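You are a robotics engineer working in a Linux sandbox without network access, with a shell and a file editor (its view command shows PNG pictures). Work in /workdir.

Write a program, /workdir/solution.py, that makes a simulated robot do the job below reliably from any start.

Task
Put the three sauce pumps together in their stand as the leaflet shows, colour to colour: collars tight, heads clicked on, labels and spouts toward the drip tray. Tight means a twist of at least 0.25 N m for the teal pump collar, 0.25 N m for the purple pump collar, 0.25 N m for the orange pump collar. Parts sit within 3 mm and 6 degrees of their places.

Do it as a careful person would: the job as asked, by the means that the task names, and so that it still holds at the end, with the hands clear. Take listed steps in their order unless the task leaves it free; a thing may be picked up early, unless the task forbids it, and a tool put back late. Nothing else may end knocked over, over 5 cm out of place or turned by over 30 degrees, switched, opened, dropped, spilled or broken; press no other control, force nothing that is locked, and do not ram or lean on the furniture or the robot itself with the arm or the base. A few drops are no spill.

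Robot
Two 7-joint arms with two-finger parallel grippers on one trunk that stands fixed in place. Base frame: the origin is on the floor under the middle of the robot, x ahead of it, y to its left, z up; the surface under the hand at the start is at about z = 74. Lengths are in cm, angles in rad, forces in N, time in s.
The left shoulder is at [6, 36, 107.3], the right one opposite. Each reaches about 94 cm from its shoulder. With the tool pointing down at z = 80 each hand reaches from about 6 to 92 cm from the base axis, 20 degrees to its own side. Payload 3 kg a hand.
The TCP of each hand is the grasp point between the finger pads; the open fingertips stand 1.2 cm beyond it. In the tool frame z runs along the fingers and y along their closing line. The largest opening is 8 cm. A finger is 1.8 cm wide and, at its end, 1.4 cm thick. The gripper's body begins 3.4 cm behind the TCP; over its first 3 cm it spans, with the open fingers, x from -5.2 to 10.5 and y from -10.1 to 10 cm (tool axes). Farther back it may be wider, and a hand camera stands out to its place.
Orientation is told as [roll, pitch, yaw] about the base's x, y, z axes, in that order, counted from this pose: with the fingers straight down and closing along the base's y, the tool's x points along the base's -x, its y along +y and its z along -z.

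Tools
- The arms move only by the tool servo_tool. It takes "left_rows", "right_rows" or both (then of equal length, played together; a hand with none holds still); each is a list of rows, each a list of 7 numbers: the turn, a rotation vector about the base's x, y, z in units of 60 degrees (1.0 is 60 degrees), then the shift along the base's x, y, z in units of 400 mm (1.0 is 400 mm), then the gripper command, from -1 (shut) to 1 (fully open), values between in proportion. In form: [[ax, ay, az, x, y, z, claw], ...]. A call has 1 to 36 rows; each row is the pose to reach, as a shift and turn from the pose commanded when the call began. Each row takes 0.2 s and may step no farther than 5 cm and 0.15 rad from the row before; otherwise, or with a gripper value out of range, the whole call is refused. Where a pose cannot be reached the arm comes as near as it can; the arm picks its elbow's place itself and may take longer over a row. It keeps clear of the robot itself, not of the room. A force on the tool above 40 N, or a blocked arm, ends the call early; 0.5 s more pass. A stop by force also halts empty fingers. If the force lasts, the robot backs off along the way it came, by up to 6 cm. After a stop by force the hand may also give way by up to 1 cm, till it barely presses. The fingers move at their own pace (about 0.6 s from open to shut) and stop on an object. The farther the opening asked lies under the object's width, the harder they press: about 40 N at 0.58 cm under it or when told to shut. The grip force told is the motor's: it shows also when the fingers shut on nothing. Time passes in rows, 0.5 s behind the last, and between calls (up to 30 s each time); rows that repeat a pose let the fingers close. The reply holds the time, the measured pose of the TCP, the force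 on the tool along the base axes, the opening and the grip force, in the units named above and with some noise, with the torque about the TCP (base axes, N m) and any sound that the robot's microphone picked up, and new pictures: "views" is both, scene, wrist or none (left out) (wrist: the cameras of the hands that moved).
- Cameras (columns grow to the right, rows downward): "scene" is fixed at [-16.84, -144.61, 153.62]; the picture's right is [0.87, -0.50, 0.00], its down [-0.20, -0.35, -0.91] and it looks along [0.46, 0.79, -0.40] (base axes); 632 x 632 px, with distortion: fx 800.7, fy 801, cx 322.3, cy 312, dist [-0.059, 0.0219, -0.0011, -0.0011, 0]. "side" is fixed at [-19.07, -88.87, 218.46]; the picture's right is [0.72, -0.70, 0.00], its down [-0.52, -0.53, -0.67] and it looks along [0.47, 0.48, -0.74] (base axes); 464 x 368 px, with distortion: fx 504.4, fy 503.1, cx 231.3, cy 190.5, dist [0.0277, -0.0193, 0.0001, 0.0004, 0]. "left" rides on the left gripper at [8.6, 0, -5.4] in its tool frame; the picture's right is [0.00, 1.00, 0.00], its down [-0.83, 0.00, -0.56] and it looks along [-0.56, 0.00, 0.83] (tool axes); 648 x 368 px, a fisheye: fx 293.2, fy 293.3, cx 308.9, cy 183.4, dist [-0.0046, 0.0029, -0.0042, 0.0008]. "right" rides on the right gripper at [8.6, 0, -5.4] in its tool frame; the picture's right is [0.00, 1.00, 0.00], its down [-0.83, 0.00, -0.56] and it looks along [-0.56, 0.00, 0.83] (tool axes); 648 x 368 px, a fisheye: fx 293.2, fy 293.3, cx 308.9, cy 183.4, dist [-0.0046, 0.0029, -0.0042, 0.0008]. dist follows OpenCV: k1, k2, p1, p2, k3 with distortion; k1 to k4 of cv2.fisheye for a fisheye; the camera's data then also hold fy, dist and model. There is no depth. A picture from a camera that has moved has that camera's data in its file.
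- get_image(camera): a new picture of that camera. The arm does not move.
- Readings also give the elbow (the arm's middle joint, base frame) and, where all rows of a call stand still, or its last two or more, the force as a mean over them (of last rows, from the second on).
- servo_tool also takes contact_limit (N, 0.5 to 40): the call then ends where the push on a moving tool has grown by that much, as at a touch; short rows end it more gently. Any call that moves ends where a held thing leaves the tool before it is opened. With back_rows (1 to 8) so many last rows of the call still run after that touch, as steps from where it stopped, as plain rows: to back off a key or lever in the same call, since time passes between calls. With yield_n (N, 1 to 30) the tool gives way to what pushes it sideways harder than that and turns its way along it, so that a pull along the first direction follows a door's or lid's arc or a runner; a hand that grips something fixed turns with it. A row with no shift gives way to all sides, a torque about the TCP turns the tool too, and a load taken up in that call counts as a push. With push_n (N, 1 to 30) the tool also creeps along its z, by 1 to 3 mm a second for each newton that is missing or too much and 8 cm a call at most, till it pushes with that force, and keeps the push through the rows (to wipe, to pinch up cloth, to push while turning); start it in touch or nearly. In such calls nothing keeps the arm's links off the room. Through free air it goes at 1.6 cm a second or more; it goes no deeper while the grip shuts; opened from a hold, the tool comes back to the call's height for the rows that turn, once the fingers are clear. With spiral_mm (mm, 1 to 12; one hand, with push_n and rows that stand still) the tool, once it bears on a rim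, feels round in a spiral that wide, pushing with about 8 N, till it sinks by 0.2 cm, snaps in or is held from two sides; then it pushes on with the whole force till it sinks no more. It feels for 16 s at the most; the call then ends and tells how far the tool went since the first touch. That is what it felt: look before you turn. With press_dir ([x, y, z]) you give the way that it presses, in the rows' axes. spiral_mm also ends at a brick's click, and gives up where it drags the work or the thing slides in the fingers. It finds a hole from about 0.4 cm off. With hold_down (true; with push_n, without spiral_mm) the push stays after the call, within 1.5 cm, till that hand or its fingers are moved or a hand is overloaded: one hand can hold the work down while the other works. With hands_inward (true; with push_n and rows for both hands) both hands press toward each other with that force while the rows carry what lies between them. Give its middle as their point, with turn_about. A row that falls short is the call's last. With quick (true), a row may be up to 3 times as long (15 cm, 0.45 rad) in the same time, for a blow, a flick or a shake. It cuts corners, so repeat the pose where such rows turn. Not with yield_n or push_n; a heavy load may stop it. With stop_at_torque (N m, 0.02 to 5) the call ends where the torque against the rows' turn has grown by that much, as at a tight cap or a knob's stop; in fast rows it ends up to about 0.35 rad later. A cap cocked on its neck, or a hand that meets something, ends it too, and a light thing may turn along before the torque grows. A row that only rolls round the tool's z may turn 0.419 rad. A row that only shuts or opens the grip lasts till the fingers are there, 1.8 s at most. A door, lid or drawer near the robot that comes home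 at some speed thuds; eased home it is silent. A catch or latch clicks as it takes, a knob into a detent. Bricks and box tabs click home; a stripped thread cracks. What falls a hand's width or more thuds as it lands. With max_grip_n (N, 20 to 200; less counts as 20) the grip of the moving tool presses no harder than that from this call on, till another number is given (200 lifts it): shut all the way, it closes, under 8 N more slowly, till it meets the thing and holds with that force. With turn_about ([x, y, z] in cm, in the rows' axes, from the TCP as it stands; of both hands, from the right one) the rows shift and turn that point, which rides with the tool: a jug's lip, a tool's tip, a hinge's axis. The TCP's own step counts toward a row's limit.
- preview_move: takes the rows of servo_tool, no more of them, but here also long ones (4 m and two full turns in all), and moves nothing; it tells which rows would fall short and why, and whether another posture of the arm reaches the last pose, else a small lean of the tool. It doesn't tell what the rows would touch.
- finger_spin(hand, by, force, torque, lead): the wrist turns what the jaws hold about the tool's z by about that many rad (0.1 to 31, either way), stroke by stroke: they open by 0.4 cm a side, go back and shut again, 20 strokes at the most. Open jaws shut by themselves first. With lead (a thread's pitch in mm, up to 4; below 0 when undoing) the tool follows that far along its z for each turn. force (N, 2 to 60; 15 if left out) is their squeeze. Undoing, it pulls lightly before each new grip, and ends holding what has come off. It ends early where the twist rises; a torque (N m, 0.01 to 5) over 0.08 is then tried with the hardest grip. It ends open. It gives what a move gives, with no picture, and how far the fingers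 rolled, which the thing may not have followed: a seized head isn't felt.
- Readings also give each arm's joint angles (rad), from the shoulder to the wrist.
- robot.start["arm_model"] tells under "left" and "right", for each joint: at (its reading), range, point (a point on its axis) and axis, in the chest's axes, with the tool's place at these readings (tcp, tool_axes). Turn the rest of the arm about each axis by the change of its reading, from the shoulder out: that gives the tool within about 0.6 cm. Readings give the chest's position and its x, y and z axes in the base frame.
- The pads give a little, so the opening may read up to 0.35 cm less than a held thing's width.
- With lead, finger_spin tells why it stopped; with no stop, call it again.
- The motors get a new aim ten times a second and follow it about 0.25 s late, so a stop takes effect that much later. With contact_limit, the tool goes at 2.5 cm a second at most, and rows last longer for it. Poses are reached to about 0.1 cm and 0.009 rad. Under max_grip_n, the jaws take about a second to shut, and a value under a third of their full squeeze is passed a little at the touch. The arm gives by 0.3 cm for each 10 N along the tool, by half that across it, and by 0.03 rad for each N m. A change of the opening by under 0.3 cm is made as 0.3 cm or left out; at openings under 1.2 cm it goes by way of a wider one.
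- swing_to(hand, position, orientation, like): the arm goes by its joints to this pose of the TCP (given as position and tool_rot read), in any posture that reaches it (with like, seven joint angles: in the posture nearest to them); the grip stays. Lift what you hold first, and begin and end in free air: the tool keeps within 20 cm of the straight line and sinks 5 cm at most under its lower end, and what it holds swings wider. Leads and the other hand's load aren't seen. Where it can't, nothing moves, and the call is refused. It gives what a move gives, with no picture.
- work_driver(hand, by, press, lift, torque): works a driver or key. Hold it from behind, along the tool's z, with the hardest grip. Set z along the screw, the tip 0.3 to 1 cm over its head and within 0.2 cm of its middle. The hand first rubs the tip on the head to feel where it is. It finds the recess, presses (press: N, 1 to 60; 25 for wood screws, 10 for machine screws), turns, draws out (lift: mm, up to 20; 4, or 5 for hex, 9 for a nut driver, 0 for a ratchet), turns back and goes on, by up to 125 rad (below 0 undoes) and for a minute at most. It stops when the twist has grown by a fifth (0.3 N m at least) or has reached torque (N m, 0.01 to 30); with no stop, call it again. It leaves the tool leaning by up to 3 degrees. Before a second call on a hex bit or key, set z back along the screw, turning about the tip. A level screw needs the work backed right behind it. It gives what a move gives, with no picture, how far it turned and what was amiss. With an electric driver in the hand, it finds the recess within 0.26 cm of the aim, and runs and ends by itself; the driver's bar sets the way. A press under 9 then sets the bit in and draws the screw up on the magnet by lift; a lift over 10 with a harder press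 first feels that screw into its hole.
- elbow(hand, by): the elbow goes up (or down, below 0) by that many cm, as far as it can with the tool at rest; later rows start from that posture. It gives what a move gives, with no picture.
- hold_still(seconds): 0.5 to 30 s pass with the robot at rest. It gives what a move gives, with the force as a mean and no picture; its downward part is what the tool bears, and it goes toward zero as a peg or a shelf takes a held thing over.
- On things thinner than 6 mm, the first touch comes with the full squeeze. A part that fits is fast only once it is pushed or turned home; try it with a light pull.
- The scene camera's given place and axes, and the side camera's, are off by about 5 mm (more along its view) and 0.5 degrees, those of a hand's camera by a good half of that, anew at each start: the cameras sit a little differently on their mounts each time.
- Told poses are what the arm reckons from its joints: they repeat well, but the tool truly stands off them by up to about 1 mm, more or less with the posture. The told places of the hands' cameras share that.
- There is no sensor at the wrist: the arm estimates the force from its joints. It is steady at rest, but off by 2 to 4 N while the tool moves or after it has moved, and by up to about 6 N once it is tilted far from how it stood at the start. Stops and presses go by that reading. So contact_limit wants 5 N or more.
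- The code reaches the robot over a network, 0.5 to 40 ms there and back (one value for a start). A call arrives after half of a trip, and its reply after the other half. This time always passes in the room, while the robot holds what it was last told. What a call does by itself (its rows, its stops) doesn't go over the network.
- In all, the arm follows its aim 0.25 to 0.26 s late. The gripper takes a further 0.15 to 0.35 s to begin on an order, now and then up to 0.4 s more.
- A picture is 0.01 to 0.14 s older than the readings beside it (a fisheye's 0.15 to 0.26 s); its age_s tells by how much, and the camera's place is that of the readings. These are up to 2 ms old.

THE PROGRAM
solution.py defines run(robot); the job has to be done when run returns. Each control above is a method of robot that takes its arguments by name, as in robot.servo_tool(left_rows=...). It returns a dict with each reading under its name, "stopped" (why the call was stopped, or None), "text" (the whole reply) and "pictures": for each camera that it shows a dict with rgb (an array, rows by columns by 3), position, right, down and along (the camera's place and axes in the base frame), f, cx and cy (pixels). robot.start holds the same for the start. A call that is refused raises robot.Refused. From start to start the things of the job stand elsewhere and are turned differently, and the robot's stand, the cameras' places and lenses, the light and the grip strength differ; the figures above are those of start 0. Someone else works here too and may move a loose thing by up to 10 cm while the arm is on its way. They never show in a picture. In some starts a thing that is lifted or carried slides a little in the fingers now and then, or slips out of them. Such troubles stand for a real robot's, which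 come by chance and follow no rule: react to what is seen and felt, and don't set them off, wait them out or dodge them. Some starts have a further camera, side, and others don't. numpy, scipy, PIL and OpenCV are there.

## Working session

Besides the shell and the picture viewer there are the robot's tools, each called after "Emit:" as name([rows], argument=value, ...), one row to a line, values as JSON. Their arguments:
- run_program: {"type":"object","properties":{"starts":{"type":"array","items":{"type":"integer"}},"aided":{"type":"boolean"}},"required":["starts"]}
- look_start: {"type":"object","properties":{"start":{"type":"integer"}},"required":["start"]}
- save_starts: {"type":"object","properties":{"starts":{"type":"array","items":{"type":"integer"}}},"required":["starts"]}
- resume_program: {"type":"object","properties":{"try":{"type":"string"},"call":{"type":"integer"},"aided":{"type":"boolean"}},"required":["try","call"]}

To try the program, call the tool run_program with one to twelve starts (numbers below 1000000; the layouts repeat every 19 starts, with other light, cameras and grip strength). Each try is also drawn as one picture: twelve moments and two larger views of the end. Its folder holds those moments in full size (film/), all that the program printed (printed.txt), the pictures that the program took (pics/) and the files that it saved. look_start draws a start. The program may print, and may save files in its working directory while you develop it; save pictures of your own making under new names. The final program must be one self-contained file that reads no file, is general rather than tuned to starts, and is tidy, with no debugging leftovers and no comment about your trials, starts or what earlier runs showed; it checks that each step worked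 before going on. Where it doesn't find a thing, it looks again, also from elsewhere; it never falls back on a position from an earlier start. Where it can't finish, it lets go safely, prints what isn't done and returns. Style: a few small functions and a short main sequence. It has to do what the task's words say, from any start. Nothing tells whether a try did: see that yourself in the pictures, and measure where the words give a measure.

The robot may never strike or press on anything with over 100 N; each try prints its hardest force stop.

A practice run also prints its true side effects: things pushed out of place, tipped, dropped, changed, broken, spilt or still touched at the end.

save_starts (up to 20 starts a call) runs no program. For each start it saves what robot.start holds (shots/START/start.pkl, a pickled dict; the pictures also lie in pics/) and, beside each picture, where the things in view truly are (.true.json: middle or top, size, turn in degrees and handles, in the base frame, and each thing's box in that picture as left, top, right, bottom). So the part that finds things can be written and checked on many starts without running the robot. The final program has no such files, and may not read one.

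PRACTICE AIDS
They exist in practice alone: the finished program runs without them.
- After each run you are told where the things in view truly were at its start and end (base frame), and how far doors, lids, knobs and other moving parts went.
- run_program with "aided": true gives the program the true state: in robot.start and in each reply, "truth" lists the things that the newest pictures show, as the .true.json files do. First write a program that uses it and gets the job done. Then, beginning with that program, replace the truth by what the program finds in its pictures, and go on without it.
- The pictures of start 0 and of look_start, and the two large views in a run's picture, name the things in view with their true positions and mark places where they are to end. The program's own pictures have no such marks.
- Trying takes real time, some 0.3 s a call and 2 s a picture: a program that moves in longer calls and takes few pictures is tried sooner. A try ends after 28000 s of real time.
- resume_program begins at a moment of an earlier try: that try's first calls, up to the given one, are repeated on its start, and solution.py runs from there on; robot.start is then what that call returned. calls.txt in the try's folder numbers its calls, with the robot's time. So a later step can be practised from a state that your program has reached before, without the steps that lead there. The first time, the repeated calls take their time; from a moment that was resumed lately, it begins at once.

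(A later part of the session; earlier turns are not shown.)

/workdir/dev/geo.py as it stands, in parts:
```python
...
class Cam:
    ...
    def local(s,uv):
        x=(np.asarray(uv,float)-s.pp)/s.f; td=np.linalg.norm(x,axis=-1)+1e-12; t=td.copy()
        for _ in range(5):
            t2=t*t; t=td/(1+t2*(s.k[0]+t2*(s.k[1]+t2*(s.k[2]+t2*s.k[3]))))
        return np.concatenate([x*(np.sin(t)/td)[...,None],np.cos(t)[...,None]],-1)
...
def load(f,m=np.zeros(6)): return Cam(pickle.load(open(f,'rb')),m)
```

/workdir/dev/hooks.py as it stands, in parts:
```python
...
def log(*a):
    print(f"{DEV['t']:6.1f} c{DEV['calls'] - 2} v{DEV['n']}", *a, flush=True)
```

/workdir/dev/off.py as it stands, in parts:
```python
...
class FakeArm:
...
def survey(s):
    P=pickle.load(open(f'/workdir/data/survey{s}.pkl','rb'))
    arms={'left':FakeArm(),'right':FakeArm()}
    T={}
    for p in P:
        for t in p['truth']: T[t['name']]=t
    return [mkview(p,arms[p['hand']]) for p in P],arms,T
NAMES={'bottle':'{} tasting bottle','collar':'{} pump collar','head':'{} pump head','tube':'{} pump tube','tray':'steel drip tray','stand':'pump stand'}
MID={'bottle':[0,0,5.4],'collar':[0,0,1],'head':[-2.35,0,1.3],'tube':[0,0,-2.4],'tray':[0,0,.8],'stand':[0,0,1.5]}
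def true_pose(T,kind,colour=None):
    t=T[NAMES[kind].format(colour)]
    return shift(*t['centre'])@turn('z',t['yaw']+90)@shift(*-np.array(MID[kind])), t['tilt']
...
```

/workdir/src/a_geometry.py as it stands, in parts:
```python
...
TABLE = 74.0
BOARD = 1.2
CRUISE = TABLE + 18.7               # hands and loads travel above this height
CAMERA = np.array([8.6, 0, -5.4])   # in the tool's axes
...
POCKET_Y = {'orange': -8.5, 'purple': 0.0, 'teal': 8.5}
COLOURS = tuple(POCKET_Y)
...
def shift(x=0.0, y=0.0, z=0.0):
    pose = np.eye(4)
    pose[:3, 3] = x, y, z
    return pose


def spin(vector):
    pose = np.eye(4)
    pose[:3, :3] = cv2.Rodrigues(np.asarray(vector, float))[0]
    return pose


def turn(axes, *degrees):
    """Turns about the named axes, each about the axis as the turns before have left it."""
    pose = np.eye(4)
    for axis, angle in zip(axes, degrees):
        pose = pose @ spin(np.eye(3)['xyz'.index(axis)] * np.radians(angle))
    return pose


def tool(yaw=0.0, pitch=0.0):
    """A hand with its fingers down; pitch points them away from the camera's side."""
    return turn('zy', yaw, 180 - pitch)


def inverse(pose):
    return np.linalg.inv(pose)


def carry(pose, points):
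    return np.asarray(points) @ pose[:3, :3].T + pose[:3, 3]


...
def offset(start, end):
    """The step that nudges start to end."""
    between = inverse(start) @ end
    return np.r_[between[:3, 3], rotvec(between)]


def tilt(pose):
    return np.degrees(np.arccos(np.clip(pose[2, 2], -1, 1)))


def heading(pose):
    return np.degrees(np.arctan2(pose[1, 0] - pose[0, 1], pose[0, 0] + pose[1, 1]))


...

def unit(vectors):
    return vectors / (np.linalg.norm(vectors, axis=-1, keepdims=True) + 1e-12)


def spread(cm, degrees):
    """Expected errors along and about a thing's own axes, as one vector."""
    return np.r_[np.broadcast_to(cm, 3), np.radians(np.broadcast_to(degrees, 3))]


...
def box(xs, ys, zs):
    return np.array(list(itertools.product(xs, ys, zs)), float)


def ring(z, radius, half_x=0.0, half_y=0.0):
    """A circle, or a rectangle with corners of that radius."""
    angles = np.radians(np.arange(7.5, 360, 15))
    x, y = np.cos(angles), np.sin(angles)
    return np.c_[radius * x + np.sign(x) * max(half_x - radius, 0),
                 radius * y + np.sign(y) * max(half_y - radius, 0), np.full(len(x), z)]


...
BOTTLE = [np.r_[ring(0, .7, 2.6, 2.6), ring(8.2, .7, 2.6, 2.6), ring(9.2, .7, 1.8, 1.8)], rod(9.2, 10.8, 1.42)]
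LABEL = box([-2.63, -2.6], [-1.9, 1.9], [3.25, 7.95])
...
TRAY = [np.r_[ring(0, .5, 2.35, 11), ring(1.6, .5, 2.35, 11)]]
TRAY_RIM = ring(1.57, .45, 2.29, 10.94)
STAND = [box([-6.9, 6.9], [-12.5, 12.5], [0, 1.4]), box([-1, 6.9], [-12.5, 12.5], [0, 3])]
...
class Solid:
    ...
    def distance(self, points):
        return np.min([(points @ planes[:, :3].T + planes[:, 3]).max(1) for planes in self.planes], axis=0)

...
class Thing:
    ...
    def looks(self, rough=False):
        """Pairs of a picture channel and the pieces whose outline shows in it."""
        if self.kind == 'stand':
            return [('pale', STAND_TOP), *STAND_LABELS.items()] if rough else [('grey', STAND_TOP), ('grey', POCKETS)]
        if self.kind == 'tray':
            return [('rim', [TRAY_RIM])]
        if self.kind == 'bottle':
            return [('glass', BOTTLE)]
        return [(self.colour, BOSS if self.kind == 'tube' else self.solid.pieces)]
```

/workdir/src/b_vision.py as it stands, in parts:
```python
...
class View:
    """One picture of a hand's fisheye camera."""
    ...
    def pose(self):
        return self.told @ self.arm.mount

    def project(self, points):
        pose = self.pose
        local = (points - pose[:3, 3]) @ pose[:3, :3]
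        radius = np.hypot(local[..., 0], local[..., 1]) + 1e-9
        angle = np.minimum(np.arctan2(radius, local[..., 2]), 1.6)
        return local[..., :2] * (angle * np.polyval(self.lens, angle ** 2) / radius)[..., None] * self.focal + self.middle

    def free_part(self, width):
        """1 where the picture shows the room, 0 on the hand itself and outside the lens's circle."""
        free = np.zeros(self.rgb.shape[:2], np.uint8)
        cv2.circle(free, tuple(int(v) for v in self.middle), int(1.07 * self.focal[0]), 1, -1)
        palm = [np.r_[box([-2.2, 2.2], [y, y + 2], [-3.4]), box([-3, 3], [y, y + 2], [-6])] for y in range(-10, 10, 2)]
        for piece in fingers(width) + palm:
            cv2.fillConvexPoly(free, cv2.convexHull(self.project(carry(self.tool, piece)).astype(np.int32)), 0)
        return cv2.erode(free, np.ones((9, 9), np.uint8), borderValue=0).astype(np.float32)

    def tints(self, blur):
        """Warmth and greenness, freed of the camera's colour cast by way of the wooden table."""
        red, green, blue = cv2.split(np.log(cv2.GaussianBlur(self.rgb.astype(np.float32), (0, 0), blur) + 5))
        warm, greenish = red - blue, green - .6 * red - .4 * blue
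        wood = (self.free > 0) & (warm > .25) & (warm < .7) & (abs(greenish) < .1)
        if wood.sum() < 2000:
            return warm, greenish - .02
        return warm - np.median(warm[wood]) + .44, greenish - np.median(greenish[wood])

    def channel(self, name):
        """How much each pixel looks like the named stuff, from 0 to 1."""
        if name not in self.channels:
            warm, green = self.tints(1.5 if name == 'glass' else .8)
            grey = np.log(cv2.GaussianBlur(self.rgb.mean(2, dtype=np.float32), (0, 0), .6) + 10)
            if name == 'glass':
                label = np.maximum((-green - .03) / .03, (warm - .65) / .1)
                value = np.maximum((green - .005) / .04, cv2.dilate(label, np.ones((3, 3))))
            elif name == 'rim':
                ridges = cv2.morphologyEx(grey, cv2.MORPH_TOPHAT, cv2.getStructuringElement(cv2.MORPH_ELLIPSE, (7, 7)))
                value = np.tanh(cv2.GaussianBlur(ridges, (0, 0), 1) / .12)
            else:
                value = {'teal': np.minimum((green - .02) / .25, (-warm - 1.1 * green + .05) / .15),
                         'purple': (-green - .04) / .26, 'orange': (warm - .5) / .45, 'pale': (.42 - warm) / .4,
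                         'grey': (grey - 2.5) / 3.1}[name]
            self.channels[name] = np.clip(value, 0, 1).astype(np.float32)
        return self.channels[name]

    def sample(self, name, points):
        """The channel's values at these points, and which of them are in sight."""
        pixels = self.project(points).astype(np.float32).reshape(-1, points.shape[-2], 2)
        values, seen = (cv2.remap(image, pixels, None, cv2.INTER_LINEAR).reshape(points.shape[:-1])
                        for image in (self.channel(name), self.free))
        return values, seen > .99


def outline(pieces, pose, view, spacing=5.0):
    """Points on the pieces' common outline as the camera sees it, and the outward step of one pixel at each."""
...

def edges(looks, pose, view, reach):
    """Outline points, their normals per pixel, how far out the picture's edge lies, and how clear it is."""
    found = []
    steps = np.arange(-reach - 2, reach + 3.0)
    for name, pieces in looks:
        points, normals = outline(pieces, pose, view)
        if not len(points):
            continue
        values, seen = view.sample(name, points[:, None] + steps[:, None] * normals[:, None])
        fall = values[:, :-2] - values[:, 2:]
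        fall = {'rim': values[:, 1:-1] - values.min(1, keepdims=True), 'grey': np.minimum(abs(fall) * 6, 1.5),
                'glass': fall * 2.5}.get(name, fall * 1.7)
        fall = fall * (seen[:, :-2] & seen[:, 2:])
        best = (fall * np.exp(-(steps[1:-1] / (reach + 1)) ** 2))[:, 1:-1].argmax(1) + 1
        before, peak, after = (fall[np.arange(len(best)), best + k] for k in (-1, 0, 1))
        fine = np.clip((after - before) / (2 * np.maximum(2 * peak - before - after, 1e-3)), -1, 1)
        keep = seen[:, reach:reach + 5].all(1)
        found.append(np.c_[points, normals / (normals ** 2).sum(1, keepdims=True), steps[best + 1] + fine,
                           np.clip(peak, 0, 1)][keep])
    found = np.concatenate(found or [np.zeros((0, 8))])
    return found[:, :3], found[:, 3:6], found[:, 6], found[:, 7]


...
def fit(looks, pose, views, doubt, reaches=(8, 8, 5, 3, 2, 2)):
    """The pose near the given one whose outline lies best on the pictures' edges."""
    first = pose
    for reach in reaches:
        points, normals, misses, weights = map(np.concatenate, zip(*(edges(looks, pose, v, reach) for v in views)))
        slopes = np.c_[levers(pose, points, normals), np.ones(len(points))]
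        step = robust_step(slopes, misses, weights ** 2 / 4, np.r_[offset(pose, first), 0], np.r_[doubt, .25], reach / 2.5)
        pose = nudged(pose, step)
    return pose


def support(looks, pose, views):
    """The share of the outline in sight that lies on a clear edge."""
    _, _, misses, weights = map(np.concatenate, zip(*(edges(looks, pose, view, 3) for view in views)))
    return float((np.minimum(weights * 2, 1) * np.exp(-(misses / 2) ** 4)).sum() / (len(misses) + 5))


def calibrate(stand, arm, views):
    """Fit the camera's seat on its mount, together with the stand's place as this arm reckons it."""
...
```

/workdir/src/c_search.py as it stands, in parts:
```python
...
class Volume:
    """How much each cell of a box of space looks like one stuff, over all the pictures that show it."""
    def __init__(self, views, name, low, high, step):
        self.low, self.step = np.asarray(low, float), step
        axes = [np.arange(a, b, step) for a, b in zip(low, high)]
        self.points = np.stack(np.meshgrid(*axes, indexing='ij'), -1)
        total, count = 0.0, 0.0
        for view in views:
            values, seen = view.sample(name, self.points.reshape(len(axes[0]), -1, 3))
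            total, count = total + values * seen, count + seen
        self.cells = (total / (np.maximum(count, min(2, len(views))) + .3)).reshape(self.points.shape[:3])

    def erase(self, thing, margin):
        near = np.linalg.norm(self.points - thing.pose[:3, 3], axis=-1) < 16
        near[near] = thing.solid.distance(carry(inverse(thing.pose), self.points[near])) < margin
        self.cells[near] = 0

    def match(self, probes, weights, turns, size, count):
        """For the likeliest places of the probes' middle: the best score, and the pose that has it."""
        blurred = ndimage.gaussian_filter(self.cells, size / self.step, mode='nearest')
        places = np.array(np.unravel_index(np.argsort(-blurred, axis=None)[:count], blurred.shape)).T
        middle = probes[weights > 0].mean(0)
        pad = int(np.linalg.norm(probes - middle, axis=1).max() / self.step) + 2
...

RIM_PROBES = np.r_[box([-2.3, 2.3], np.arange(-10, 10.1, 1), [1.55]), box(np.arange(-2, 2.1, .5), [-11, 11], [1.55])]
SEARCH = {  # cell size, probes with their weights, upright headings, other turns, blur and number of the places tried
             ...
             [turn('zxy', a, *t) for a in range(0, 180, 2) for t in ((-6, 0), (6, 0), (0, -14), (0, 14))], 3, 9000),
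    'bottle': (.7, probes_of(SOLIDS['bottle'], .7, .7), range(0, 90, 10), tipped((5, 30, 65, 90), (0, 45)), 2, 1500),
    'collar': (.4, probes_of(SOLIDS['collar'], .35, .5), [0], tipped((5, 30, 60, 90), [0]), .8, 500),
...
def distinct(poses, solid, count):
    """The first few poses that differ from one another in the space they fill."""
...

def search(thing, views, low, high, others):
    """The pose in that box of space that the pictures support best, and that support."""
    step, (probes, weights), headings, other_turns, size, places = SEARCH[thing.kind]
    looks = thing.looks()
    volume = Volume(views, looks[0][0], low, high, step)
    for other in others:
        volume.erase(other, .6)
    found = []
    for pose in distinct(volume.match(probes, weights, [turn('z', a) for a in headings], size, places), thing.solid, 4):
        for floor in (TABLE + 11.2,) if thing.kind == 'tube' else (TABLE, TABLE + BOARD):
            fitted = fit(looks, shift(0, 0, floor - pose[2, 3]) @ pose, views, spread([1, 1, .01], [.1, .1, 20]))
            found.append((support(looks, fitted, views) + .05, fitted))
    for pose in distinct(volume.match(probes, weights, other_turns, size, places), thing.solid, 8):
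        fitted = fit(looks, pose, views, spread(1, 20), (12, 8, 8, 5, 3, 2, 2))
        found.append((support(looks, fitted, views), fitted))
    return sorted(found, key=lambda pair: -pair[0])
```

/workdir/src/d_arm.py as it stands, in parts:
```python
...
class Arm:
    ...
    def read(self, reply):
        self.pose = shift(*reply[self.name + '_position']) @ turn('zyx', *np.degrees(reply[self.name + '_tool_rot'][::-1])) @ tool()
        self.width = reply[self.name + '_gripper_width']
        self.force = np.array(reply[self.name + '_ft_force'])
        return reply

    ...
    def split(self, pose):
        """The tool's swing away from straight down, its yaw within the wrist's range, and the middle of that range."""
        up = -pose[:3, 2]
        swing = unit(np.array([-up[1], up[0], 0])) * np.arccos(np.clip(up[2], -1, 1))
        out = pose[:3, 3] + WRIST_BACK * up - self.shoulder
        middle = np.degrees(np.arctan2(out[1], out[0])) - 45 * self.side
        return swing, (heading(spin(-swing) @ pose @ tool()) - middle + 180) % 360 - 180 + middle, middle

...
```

View /workdir/tmp/a.png

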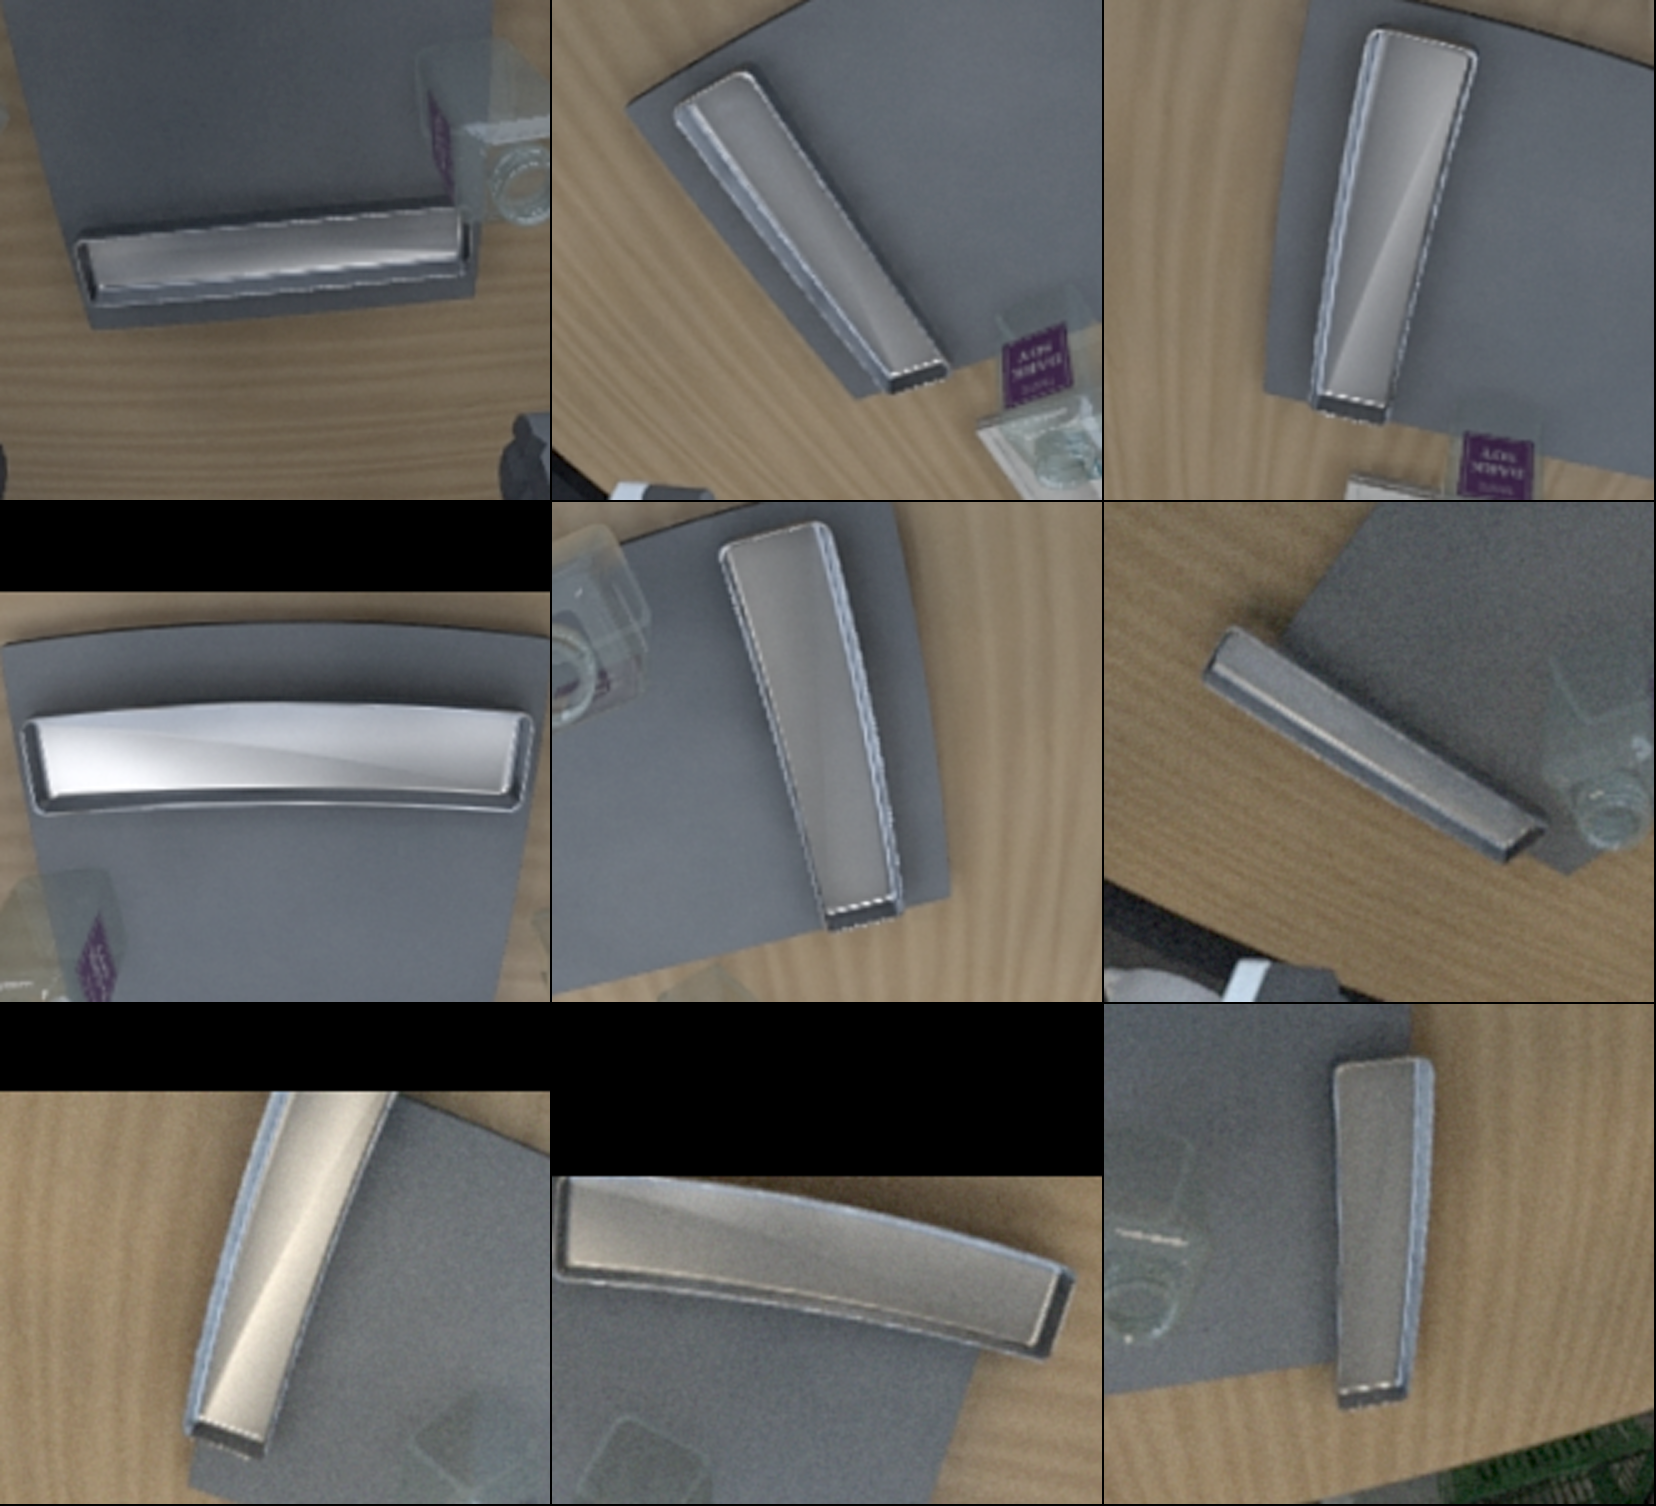

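```bash
cd /workdir; python - <<'E'
p='/workdir/src/b_vision.py'; s=open(p).read()
old=s[s.index("    def channel(self, name):"):s.index("    def sample(self")]
new='''    def channel(self, name):
        """How much each pixel looks like the named stuff, from 0 to 1."""
        if name not in self.channels:
            warm, green = self.tints(1.5 if name == 'glass' else .8)
            logs = np.log(cv2.GaussianBlur(self.rgb.astype(np.float32), (0, 0), .6) + 10)
            if name == 'glass':
                label = np.maximum((-green - .03) / .03, (warm - .65) / .1)
                value = np.maximum((green - .005) / .04, cv2.dilate(label, np.ones((5, 5))))
            elif name == 'lines':
                slope = np.sqrt(sum(cv2.Sobel(logs, -1, k, 1 - k) ** 2 for k in (0, 1)).mean(2)) / 8
                slope = cv2.GaussianBlur(slope, (0, 0), 1)
                value = np.tanh((slope - np.percentile(slope[self.free > 0], 30)) / .07)
            else:
                value = {'teal': np.minimum((green - .02) / .25, (-warm - 1.1 * green + .05) / .15),
                         'purple': (-green - .04) / .26, 'orange': (warm - .5) / .45, 'pale': (.42 - warm) / .4,
                         'grey': (logs.mean(2) - 2.5) / 3.1}[name]
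            self.channels[name] = np.clip(value, 0, 1).astype(np.float32)
        return self.channels[name]

'''
s=s.replace(old,new).replace("{'rim': values[:, 1:-1] - values.min(1, keepdims=True)","{'lines': values[:, 1:-1] - values.min(1, keepdims=True)")
open(p,'w').write(s)
p='/workdir/src/a_geometry.py'; s=open(p).read()
s=s.replace("TRAY_RIM = ring(1.57, .45, 2.29, 10.94)","TRAY_RIM, TRAY_FLOOR = ring(1.57, .45, 2.29, 10.94), ring(.15, .4, 2.2, 10.85)")
s=s.replace("return [('rim', [TRAY_RIM])]","return [('lines', [TRAY_RIM]), ('lines', [TRAY_FLOOR])]")
open(p,'w').write(s)
E
cat > dev/t5.py <<'E'
exec(open('/workdir/dev/off.py').read())
D=[]
for s in (0,1,3,5,6,8,9,10,12,13,15,18):
    V,arms,T=survey(s); S,_=true_pose(T,'stand')
    calibrate(Thing('stand',pose=S),arms['left'],V[8:12])
    P,_=true_pose(T,'tray')
    P=fit(Thing('tray').looks(),P,V[12:17],spread([.2,.2,.001],[.01,.01,1]),(3,2,2))
    D.append((P,V[12:17]))
def resp(piece):
    r=[]
    for P,V in D:
        for v in V:
            pts,_=outline([piece],P,v); a,seen=v.sample('lines',pts[None]); r+=list(a[seen])
    return np.mean(r)
for z in (1.45,1.5,1.55,1.6,1.65): print(z,[round(resp(ring(z,.45,2.35-i,11-i)),3) for i in (-.05,0,.05,.1,.15,.2)])
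for z in (0,.05,.1,.15,.2,.25,.3,.35): print(z,[round(resp(ring(z,.4,2.35-i,11-i)),3) for i in (0,.05,.1,.15,.2,.25,.3,.4)])
E
python dev/t5.py | sed 's/np.float32//g'
```

```text
1.45 [(0.904), (0.911), (0.908), (0.896), (0.874), (0.839)]
1.5 [(0.904), (0.912), (0.909), (0.897), (0.873), (0.837)]
1.55 [(0.902), (0.91), (0.908), (0.895), (0.87), (0.832)]
1.6 [(0.897), (0.907), (0.904), (0.889), (0.863), (0.825)]
1.65 [(0.889), (0.899), (0.896), (0.881), (0.853), (0.814)]
0 [(0.734), (0.76), (0.779), (0.792), (0.799), (0.8), (0.795), (0.755)]
0.05 [(0.741), (0.767), (0.786), (0.798), (0.805), (0.808), (0.803), (0.768)]
0.1 [(0.746), (0.772), (0.792), (0.804), (0.811), (0.814), (0.81), (0.78)]
0.15 [(0.749), (0.776), (0.795), (0.808), (0.815), (0.819), (0.816), (0.792)]
0.2 [(0.75), (0.777), (0.797), (0.81), (0.818), (0.823), (0.823), (0.803)]
0.25 [(0.748), (0.776), (0.796), (0.811), (0.821), (0.828), (0.829), (0.815)]
0.3 [(0.746), (0.773), (0.795), (0.811), (0.823), (0.832), (0.836), (0.827)]
0.35 [(0.741), (0.768), (0.791), (0.811), (0.825), (0.837), (0.843), (0.839)]
```

```bash
cd /workdir; python - <<'E'
p='/workdir/src/b_vision.py'; s=open(p).read()
s=s.replace("value = np.tanh((slope - np.percentile(slope[self.free > 0], 30)) / .07)","value = np.tanh((slope - np.percentile(slope[self.free > 0], 30)) / .16)")
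s=s.replace("{'lines': values[:, 1:-1] - values.min(1, keepdims=True)","{'lines': 1.5 * (values[:, 1:-1] - values.min(1, keepdims=True))")
open(p,'w').write(s)
p='/workdir/src/c_search.py'; s=open(p).read()
old=s[s.index("RIM_PROBES ="):s.index("    'bottle': (.7")]
new='''RIM_PROBES = np.r_[box([-2.3, 2.3], np.arange(-10, 10.1, 1), [1.4]), box(np.arange(-2, 2.1, .5), [-11, 11], [1.4])]
SEARCH = {  # cell size, probes with their weights, upright headings, other turns, blur and number of the places tried
    'tray': (.4, (RIM_PROBES, np.full(len(RIM_PROBES), 1 / len(RIM_PROBES))), range(0, 180, 3),
             [turn('zxy', a, *t) for a in range(0, 180, 3) for t in ((-6, 0), (6, 0), (0, -14), (0, 14))], 2.5, 9000),
'''
s=s.replace(old,new); open(p,'w').write(s)
E
python dev/t5.py | sed 's/np.float32//g'; python dev/t3.py tray 'range(19)' v
```

```text
1.45 [(0.663), (0.677), (0.672), (0.651), (0.615), (0.566)]
1.5 [(0.664), (0.675), (0.669), (0.647), (0.611), (0.562)]
1.55 [(0.661), (0.67), (0.663), (0.64), (0.603), (0.556)]
1.6 [(0.654), (0.661), (0.653), (0.63), (0.593), (0.547)]
1.65 [(0.643), (0.648), (0.64), (0.616), (0.582), (0.538)]
0 [(0.486), (0.513), (0.534), (0.55), (0.557), (0.558), (0.549), (0.501)]
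0.05 [(0.49), (0.518), (0.541), (0.558), (0.567), (0.569), (0.561), (0.515)]
0.1 [(0.493), (0.522), (0.546), (0.565), (0.575), (0.579), (0.573), (0.529)]
0.15 [(0.494), (0.525), (0.55), (0.57), (0.583), (0.589), (0.585), (0.543)]
0.2 [(0.492), (0.524), (0.552), (0.574), (0.59), (0.598), (0.596), (0.558)]
0.25 [(0.488), (0.522), (0.552), (0.577), (0.595), (0.606), (0.607), (0.573)]
0.3 [(0.482), (0.517), (0.549), (0.578), (0.6), (0.613), (0.617), (0.587)]
0.35 [(0.475), (0.51), (0.545), (0.577), (0.603), (0.62), (0.627), (0.601)]
0 t  0.76/0.49 [-0.2   0.11 -0.  ] y-0.3 t0/0 1.5
1 t  0.85/0.54 [-0.05  0.02 -0.  ] y-0.1 t0/0 1.4
2 t  0.68/0.59 [-0.26  0.01 -0.29] y-0.0 t4/9 !!! 1.5
3 t  0.75/0.48 [ 0.04  0.1  -0.09] y-0.5 t4/0 1.3
4 t  0.62/0.58 [-0.16 -0.23 -0.34] y-0.2 t7/15 !!! 1.5
5 t  0.67/0.43 [-0.01  0.07 -0.  ] y-0.7 t0/0 1.4
6 t  0.79/0.49 [-0.05 -0.04 -0.  ] y-0.4 t0/0 1.3
7 t  0.73/0.60 [-0.29  0.09 -0.17] y-0.5 t5/6 1.4
8 t  0.86/0.57 [-0.06  0.07 -0.  ] y-0.5 t0/0 1.5
9 t  0.76/0.53 [-0.06 -0.09 -0.  ] y-0.7 t0/0 1.3
10 t  0.74/0.48 [-0.19  0.03 -0.07] y-0.3 t4/0 1.5
11 t  0.88/0.65 [-0.13  0.   -0.  ] y-0.1 t0/0 1.6
12 t  0.82/0.62 [-0.23  0.11 -0.  ] y0.2 t0/0 1.4
13 t  0.84/0.52 [-0.04  0.1  -0.09] y0.4 t3/0 1.3
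14 t  0.78/0.50 [-0.16 -0.16 -0.  ] y0.2 t0/0 1.3
15 t  0.79/0.47 [-0.11 -0.06  0.05] y-0.1 t4/0 1.4
16 t  0.83/0.54 [-0.03  0.05 -0.  ] y-0.5 t0/0 1.3
17 t  0.73/0.50 [ 0.06 -0.01 -0.  ] y-0.2 t0/0 1.3
18 t  0.69/0.43 [ 0.11 -0.09 -0.  ] y-0.8 t0/0 1.3
```

```bash
cd /workdir; python - <<'E'
exec(open('/workdir/dev/off.py').read())
# greenness statistics: inside bottles vs. background, as a function of warmth
rows=[]
for s in range(19):
    V,arms,T=survey(s); S,_=true_pose(T,'stand')
    calibrate(Thing('stand',pose=S),arms['left'],V[8:12])
    ins=[];out=[]
    for v in V[12:17]:
        w,g=v.tints(1.5)
        m=np.zeros(w.shape,np.uint8)
        for c in COLOURS:
            P,tl=true_pose(T,'bottle',c)
            if tl>5: continue
            cv2.fillConvexPoly(m,cv2.convexHull(v.project(carry(P,BOTTLE[0])).astype(np.int32)),1)
        a=(cv2.erode(m,np.ones((7,7)))>0)&(v.free>0); b=(cv2.dilate(m,np.ones((31,31)))>0)&(cv2.dilate(m,np.ones((9,9)))==0)&(v.free>0)
        ins.append(np.c_[w[a],g[a]]); out.append(np.c_[w[b],g[b]])
    ins,out=np.concatenate(ins),np.concatenate(out)
    def st(X,lo,hi):
        x=X[(X[:,0]>lo)&(X[:,0]<hi),1]
        return '%4.0f±%2.0f'%(np.median(x)*1e3,1.48e3*np.median(abs(x-np.median(x)))) if len(x)>200 else '   -   '
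    print(s,'in',*[st(ins,a,b) for a,b in ((-.4,-.15),(-.15,0),(0,.15),(.15,.3),(.3,.5))],' out',*[st(out,a,b) for a,b in ((-.4,-.15),(-.15,0),(0,.15),(.15,.3),(.3,.6))])
E
```

```text
0 in   30± 9   30±11   27±22   34± 8  -48±40  out    7± 5    1± 5   -2± 9  -10± 7   -6± 7
1 in   26±14   29±15   24±22   32±11   37± 9  out    3± 7   -1± 7   -2±13   -9± 9   -3±10
2 in   25±10   29±13   33±17   35± 8  -16±24  out    3± 7   -1± 7   -5± 9  -13± 7   -8± 7
3 in   29±14   22±18   28±15   31±14   25± 9  out    4± 8    1± 8   -5± 7  -10±10   -5± 8
4 in   29±12   29±14   24±22   32±12   25±19  out    5± 7    0± 6   -4± 8  -10± 7   -3± 9
5 in   32±10   26±16   23±24   33± 8  -44±36  out    4± 5   -2± 4   -7± 8  -12± 7   -8± 7
6 in   30±10   31±13   29±15   35± 7    -     out    8± 6    2± 6   -4± 7  -12± 7   -6± 6
7 in   28±10   26±14   23±12   33±11  -16±16  out   -0± 7   -2± 8   -4±10  -13± 9   -5±10
8 in   36±17   28±12   21±20   30±10   37±12  out    6± 6    3± 5   -3± 5   -8± 7   -3± 7
9 in   33±13   33±13   25±18   28±15   34±13  out    7± 7    3± 7   -2±12   -7± 9   -3± 7
10 in   28±12   30±14   19±22   32±17   34±14  out    5± 8   -0± 7   -5±10  -11±11   -3± 8
11 in   31±11   31±10   24±12   33±10   13±29  out    4± 7   -0± 5   -6± 6  -11± 7   -4± 7
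12 in   30±12   30±14   27±19   32±15   36±16  out    5± 9    0± 8    2±19   -6±14   -2± 9
13 in   26±12   31±12   30±15   35±10  -34±55  out    3± 7    1± 6   -6± 6  -10±10   -6± 8
14 in   90±56   28±12   21±19   33±10    3±43  out    6± 3    2± 4   -2± 5  -11± 6   -5± 5
15 in   28±11   29±15   29±23   31±13   26±31  out    6± 8    2± 8   -1±13   -8±12   -4±10
16 in   31±13   30±11   26±17   36± 7   18±34  out    6± 4    2± 4   -3±13  -10± 6   -2± 5
17 in   29±11   28±13   24±13   31± 8   -7±41  out    3± 8   -0± 8   -6± 6  -11± 6   -4± 8
18 in   26±11   29±13   30±22   33±11   -1±33  out    3± 8    0± 5   -4± 8  -10± 9   -5± 8
```

```bash
cd /workdir; python - <<'E'
p='/workdir/src/b_vision.py'; s=open(p).read()
old=s[s.index("    def tints(self"):s.index("    def sample(self")]
new='''    def tints(self):
        """Warmth and greenness, freed of the camera's colour cast by way of the wooden table."""
        red, green, blue = cv2.split(np.log(cv2.GaussianBlur(self.rgb.astype(np.float32), (0, 0), .8) + 5))
        warm, greenish = red - blue, green - .6 * red - .4 * blue
        wood = (self.free > 0) & (warm > .25) & (warm < .7) & (abs(greenish) < .1)
        if wood.sum() < 2000:
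            return warm, greenish - .02
        return warm - np.median(warm[wood]) + .44, greenish - np.median(greenish[wood])

    def channel(self, name):
        """How much each pixel looks like the named stuff, from 0 to 1."""
        if name not in self.channels:
            warm, green = self.tints()
            logs = np.log(cv2.GaussianBlur(self.rgb.astype(np.float32), (0, 0), .6) + 10)
            if name == 'glass':
                label = cv2.morphologyEx(np.uint8((green < -.045) | (warm > .68)), cv2.MORPH_OPEN, np.ones((2, 2)))
                label = cv2.morphologyEx(label, cv2.MORPH_CLOSE, np.ones((7, 7)))
                value = cv2.GaussianBlur(np.where(label, 1, np.clip((green + .015 * warm - .002) / .033, -.5, 1.4)), (0, 0), 1.3)
            elif name == 'lines':
                slope = np.sqrt(sum(cv2.Sobel(logs, -1, k, 1 - k) ** 2 for k in (0, 1)).mean(2)) / 8
                slope = cv2.GaussianBlur(slope, (0, 0), 1)
                value = np.tanh((slope - np.percentile(slope[self.free > 0], 30)) / .16)
            else:
                value = {'teal': np.minimum((green - .02) / .25, (-warm - 1.1 * green + .05) / .15),
                         'purple': (-green - .04) / .26, 'orange': (warm - .5) / .45, 'pale': (.42 - warm) / .4,
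                         'grey': (logs.mean(2) - 2.5) / 3.1}[name]
            self.channels[name] = np.clip(value, 0, 1).astype(np.float32)
        return self.channels[name]

'''
s=s.replace(old,new)
s=s.replace("""        fall = values[:, :-2] - values[:, 2:]
""","""        if name == 'glass':
            values = ndimage.uniform_filter1d(values, 3, axis=0)
        fall = values[:, :-2] - values[:, 2:]
""")
s=s.replace("""    for name, pieces in looks:
        points, normals = outline(pieces, pose, view)
        if not len(points):
            continue
""","""    for name, pieces in looks:
        points, normals = outline(pieces, pose, view)
        if not len(points) or pieces[0] is LABEL and not faces(pose, view):
            continue
""")
s=s.replace("""def edges(looks""","""def faces(pose, view):
    \"\"\"Whether the camera sees the front of a bottle's label.\"\"\"
    return unit(carry(inverse(pose), view.pose[:3, 3]) - LABEL.mean(0))[0] < -.2


def edges(looks""")
open(p,'w').write(s)

p='/workdir/src/a_geometry.py'; s=open(p).read()
s=s.replace("ring(1.57, .45, 2.29, 10.94), ring(.15, .4, 2.2, 10.85)","ring(1.52, .45, 2.33, 10.98), ring(.28, .3, 2.09, 10.74)")
s=s.replace("""            return [('glass', BOTTLE)]""","""            return [('glass', BOTTLE)] + ([] if rough else [(self.colour, [LABEL])])""")
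open(p,'w').write(s)

p='/workdir/src/c_search.py'; s=open(p).read()
s=s[:s.index("def search(thing")]+'''def rested(thing, pose):
    """The pose set flat on the floor that it is near, and how it is then free to move; None if it is not near one."""
    axis = np.abs(pose[2, :3]).argmax()
    up = pose[:3, axis] * np.sign(pose[2, axis])
    flat = pose.copy()
    flat[:3, :3] = spin(unit(np.cross(up, [0, 0, 1])) * np.arccos(min(up[2], 1)))[:3, :3] @ pose[:3, :3]
    middle = thing.solid.corners.mean(0)
    flat[:3, 3] += carry(pose, middle) - carry(flat, middle)
    gaps = [floor - carry(flat, thing.solid.corners)[:, 2].min() for floor in (TABLE, TABLE + BOARD)]
    if thing.kind == 'tube':
        gaps = [TABLE + RACK_TOP - flat[2, 3]]
    gap = min(gaps, key=abs)
    if up[2] > .95 and abs(gap) < .9 and (axis == 2 or thing.kind == 'bottle'):
        level = np.arange(3) == axis
        return shift(z=gap) @ flat, spread(np.where(level, .01, 1), np.where(level, 20, .1))


def refine(thing, pose, views, rough=False, reaches=(8, 5, 3, 2, 2)):
    """The support and pose of the best fit nearby; lying flat on a floor is the likelier."""
    looks = thing.looks(rough)
    free = fit(looks, pose, views, spread(1, 15), reaches)
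    found = [(support(looks, free, views) - .04, free)]
    resting = rested(thing, free) or rested(thing, pose)
    if resting:
        flat = fit(looks, resting[0], views, resting[1], reaches)
        found.append((support(looks, flat, views), flat))
    return max(found, key=first)


def variants(thing, pose):
    """Poses that a fit may have mistaken for this one."""
    middle = shift(*(thing.solid.low + thing.solid.high) / 2)
    turns = [turn(axis, angle) for axis in 'xy' for angle in (-9, 9)] + [shift(z=-.4), shift(z=.4)]
    if thing.kind == 'bottle':
        turns += [turn('z', 30), turn('z', -30)] + [shift(z=z) @ turn('x', 180) for z in (-1, -2.2)]
    return [pose @ middle @ t @ inverse(middle) for t in turns]


def search(thing, views, low, high, others):
    """The support and pose of the thing's best match in that box of space."""
    step, (probes, weights), headings, other_turns, size, places = SEARCH[thing.kind]
    volume = Volume(views, thing.looks(True)[0][0], low, high, step)
    for other in others:
        volume.erase(other, .6)
    poses = (distinct(volume.match(probes, weights, [turn('z', a) for a in headings], size, places), thing.solid, 4)
             + distinct(volume.match(probes, weights, other_turns, size, places), thing.solid, 6))
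    found = [refine(thing, pose, views, True, (12, 8, 8, 5, 3, 2)) for pose in poses]
    best = max([pair for pair in found if volume.vacant(carry(pair[1], probes[weights > 0]))] or [(0, poses[0])], key=first)
    for _ in range(2 if tilt(best[1]) > 1 else 0):
        best = max([best] + [refine(thing, pose, views, True) for pose in variants(thing, best[1])], key=first)
    return best
'''
s=s.replace('''        self.cells[near] = 0
''','''        self.cells[near] = 0
        self.taken.append(thing)

    def vacant(self, points):
        """Whether the points lie, for the most part, outside the things that are known already."""
        return all((t.solid.distance(carry(inverse(t.pose), points)) < 0).mean() < .25 for t in self.taken)
''').replace("self.low, self.step = np.asarray(low, float), step","self.low, self.step, self.taken = np.asarray(low, float), step, []")
s=s.replace("near = np.linalg.norm(self.points - thing.pose[:3, 3], axis=-1) < 16\n        near[near] = thing.solid.distance(carry(inverse(thing.pose), self.points[near])) < margin",
"local = carry(inverse(thing.pose), self.points)\n        near = ((local > thing.solid.low - margin) & (local < thing.solid.high + margin)).all(-1)\n        near[near] = thing.solid.distance(local[near]) < margin")
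open(p,'w').write(s)
p='/workdir/src/a_geometry.py'; s=open(p).read()
s=s.replace("BOARD = 1.2\n","BOARD, RACK_TOP = 1.2, 11.2            # over the table\n").replace("def unit(vectors):","def first(pair):\n    return pair[0]\n\n\ndef unit(vectors):")
open(p,'w').write(s)
p='/workdir/src/b_vision.py'; s=open(p).read()
s=s.replace("    first = pose\n","    guess = pose\n").replace("offset(pose, first)","offset(pose, guess)")
open(p,'w').write(s)
E
cat > dev/t3.py <<'E'
exec(open('/workdir/dev/off.py').read())
kinds=sys.argv[1].split(','); starts=eval(sys.argv[2]) if len(sys.argv)>2 else range(19)
for s in starts:
    V,arms,T=survey(s); S,_=true_pose(T,'stand')
    st=Thing('stand',pose=S)
    e=[offset(S,calibrate(st,arms[n],vs)) for n,vs in (('right',V[4:8]),('left',V[8:12]))]
    o=S[:3,3]; t=time.time(); out=[]
    others=[st,Thing('leaflet',pose=S)]
    for kind in kinds:
        if kind in('tray','bottle'): vs=V[12:17]; lo,hi=o+[-28,5,0],o+[22,58,13.5 if kind=='bottle' else 4.5]
        else: vs=V[0:5]; lo,hi=o+[-20,-50,0 if kind!='tube' else 9],o+[16,-10,6 if kind!='tube' else 15]
        for c in (COLOURS if kind!='tray' else [None]):
            th=Thing(kind,c); sc,p=search(th,vs,lo,hi,others)
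            th.pose=p; others.append(th)
            if kind=='bottle':
                c=min(COLOURS,key=lambda c:np.linalg.norm(carry(p,MID[kind])-T[NAMES[kind].format(c)]['centre']))
            tp,tl=true_pose(T,kind,c)
            d=carry(p,MID[kind])-carry(tp,MID[kind]); per={'bottle':90,'tray':180,'head':360}.get(kind)
            dy=((heading(p)-heading(tp)+per/2)%per-per/2) if per and tl<20 else 0
            if np.linalg.norm(d)>.3 or abs(tilt(p)-tl)>3 or abs(dy)>3 or sc<.5 or len(sys.argv)>3: out.append(f"{kind[0]}{(c or ' ')[0]} {sc:.2f} {d} y{dy:.1f} t{tilt(p):.0f}/{tl}"+(' !!!' if np.linalg.norm(d)>.35 or abs(tilt(p)-tl)>5 else ''))
    print(s,' | '.join(out),round(time.time()-t,1))
E
(python dev/t3.py tray,bottle 'range(19)' > tmp/o1 2>&1 &  python dev/t3.py collar,head,tube 'range(19)' > tmp/o2 2>&1; wait); cat tmp/o1 tmp/o2
```

```text
0  5.8
1  4.0
2 t  0.60 [-0.19  0.04 -0.2 ] y-0.0 t5/9 5.6
3 bo 0.34 [ 0.01  3.33 -0.52] y0.0 t79/90 !!! 6.2
4 t  0.58 [-0.05 -0.14 -0.16] y-0.4 t10/15 !!! 5.4
5  4.0
6  6.5
7 bp 0.39 [0.72 0.28 1.13] y0.0 t53/90 !!! 5.7
8  4.5
9  5.5
10  4.6
11 bp 0.75 [-0.11 -0.01  0.3 ] y0.8 t0/0 4.3
12  3.7
13  3.8
14  4.8
15  5.1
16  5.3
17 bt 0.44 [-21.24  21.79  -0.77] y41.5 t91/0 !!! 6.1
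18  5.1
0  5.9
1  6.5
2 co 0.84 [-0.18  0.18  0.24] y0.0 t26/28 | to 0.51 [-0.38  0.25  0.12] y0.0 t8/0 !!! 6.7
3 to 0.39 [-0.46  0.36  0.21] y0.0 t10/0 !!! 6.4
4 to 0.45 [0.22 0.06 0.  ] y0.0 t0/0 6.4
5 to 0.44 [ 0.11 -0.09  0.  ] y0.0 t0/0 6.7
6  6.5
7 to 0.43 [-0.53  0.18  0.03] y0.0 t11/0 !!! 6.0
8 co 0.90 [-0.04  0.09  0.07] y0.0 t30/33 5.8
9  5.7
10 to 0.43 [ 0.03 -0.08 -0.  ] y0.0 t0/0 6.8
11 co 0.75 [-0.08 -0.03  0.16] y0.0 t6/0 !!! | ct 0.84 [-0.09 -0.01  0.13] y0.0 t6/0 !!! | ht 0.82 [-0.06  0.06  0.07] y0.0 t5/0 !!! | to 0.36 [-0.8   0.15  0.2 ] y0.0 t12/0 !!! 7.7
12  6.8
13 to 0.41 [-0.33  0.26  0.15] y0.0 t8/0 !!! 8.1
14  6.5
15 to 0.50 [ 0.2 -0.1  0. ] y0.0 t0/0 5.9
16 ct 0.87 [ 0.02 -0.04  0.18] y0.0 t4/0 | to 0.54 [-0.42 -0.05  0.15] y0.0 t8/0 !!! 7.7
17 to 0.52 [-0.18 -0.08  0.12] y0.0 t5/0 !!! 6.8
18 to 0.48 [-0.37  0.28  0.03] y0.0 t10/0 !!! 6.9
```

```bash
cd /workdir; cat >> src/c_search.py <<'E'


def read_label(pose, views):
    """For a bottle: how well a label shows, its colour, and the pose turned so that the label faces -x."""
    found = [(0.0, None, pose)]
    patch = box([-2.62], np.linspace(-1.6, 1.6, 7), np.linspace(3.6, 7.6, 9))
    for quarter in range(0, 360, 90):
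        turned = pose @ turn('z', quarter)
        for colour in COLOURS:
            samples = [view.sample(colour, carry(turned, patch)[None]) for view in views if faces(turned, view)]
            shown = sum(np.minimum(values * 2.5, 1)[seen].sum() for values, seen in samples)
            found.append((shown / (sum(seen.sum() for _, seen in samples) + 15), colour, turned))
    return max(found, key=first)


def search_stand(views):
    """The support and pose of the best match for the stand's row of coloured strips and its white top."""
    low, high = np.array([35, -45, TABLE + 3]), np.array([95, 45, TABLE + 3.1])
    planes = {name: Volume(views, name, low, high, .5).cells[..., 0] for name in COLOURS}
    found = []
    for yaw in range(0, 360, 4):
        score = 0.0
        for colour, y in POCKET_Y.items():
            marks = carry(turn('z', yaw), box([-.4], np.linspace(y - 2, y + 2, 5), [0]))[:, :2] / .5
            blurred = ndimage.maximum_filter(planes[colour], 3)
            score += np.sqrt(sum(np.roll(blurred, -np.rint(mark).astype(int), (0, 1)) for mark in marks))
        place = np.unravel_index(score.argmax(), score.shape)
        found.append((score[place], shift(*low[:2] + np.array(place) * .5, TABLE) @ turn('z', yaw)))
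    looks = Thing('stand').looks(True)
    poses = [fit(looks, pose, views, spread([2, 2, .01], [.1, .1, 8]), (12, 8, 5, 3)) for _, pose in sorted(found, key=first)[-6:]]
    return max(((support(looks, pose, views), pose) for pose in poses), key=first)
E
cat > dev/t6.py <<'E'
exec(open('/workdir/dev/off.py').read())
class A: pass
for s in range(19):
    d=pickle.load(open(f'shots/{s}/start.pkl','rb')); vs=[]
    for n in ('left','right'):
        a=FakeArm(); a.pose=shift(*d[n+'_position'])@tool(); a.width=8; vs.append(View(d['pictures'][n],a))
    t=time.time(); sc,p=search_stand(vs)
    V,arms,T=survey(s); S,_=true_pose(T,'stand')
    out=f'{s} stand {sc:.2f} {offset(S,p)[[0,1,5]]*[1,1,57.3]} {time.time()-t:.1f}s'
    calibrate(Thing('stand',pose=S),arms['left'],V[8:12])
    for c in COLOURS:
        P,tl=true_pose(T,'bottle',c)
        if tl>5: continue
        a,cc,pp=read_label(P,V[8:17]); out+=f' | {c} {a:.2f} {"ok" if cc==c and abs(offset(P,pp)[5])<.1 else "WRONG "+str(cc)}'
    print(out)
E
python dev/t6.py
```

```text
0 stand 0.67 [-0.44 -0.25 -0.22] 0.4s | orange 0.65 ok | purple 0.84 ok | teal 0.28 WRONG teal
1 stand 0.24 [ -7.8  -29.1   -0.17] 0.4s | orange 0.80 ok | purple 0.92 ok | teal 0.60 ok
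2 stand 0.25 [ -7.31 -29.06   0.15] 0.4s | orange 0.81 ok | purple 0.85 ok | teal 0.07 WRONG teal
3 stand 0.69 [-0.24 -0.03 -0.1 ] 0.4s | purple 0.90 ok | teal 0.44 ok
4 stand 0.78 [0.11 0.03 0.21] 0.4s | orange 0.88 ok | purple 0.87 ok | teal 0.89 ok
5 stand 0.11 [  2.07 -37.44   4.33] 0.3s | orange 0.63 ok | purple 0.89 ok | teal 0.67 ok
6 stand 0.73 [0.02 0.15 0.08] 0.3s | purple 0.93 ok | teal 0.86 ok
7 stand 0.26 [ -7.98 -28.89   0.21] 0.3s | orange 0.80 ok
8 stand 0.17 [ -5.78 -29.47   9.17] 0.3s | orange 0.78 ok | purple 0.86 ok | teal 0.94 ok
9 stand 0.24 [ -7.7  -29.31   0.15] 0.4s | orange 0.79 ok | purple 0.81 ok | teal 0.92 ok
10 stand 0.15 [ -5.38 -31.37  -0.37] 0.3s | orange 0.81 ok | purple 0.91 ok | teal 0.45 ok
11 stand 0.16 [ -6.53 -28.35   8.6 ] 0.3s | orange 0.10 WRONG teal | purple 0.88 ok | teal 0.73 ok
12 stand 0.32 [ -7.16 -29.42   0.03] 0.3s | orange 0.78 ok | purple 0.94 ok | teal 0.77 ok
13 stand 0.14 [ -5.17 -28.96  14.27] 0.4s | orange 0.64 ok | purple 0.81 ok | teal 0.08 WRONG teal
14 stand 0.78 [-0.3  -0.68  0.11] 0.4s | orange 0.78 ok | purple 0.90 ok | teal 0.69 ok
15 stand 0.22 [ -7.57 -29.73  -0.41] 0.4s | orange 0.70 ok | purple 0.86 ok | teal 0.87 ok
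16 stand 0.17 [ -5.17 -25.9   11.39] 0.4s | orange 0.52 ok | purple 0.81 ok | teal 0.77 ok
17 stand 0.16 [ -6.49 -28.82   7.53] 0.3s | orange 0.69 ok | purple 0.69 ok | teal 0.76 ok
18 stand 0.25 [ -7.13 -28.77   0.55] 0.3s | orange 0.79 ok | purple 0.86 ok | teal 0.50 ok
```

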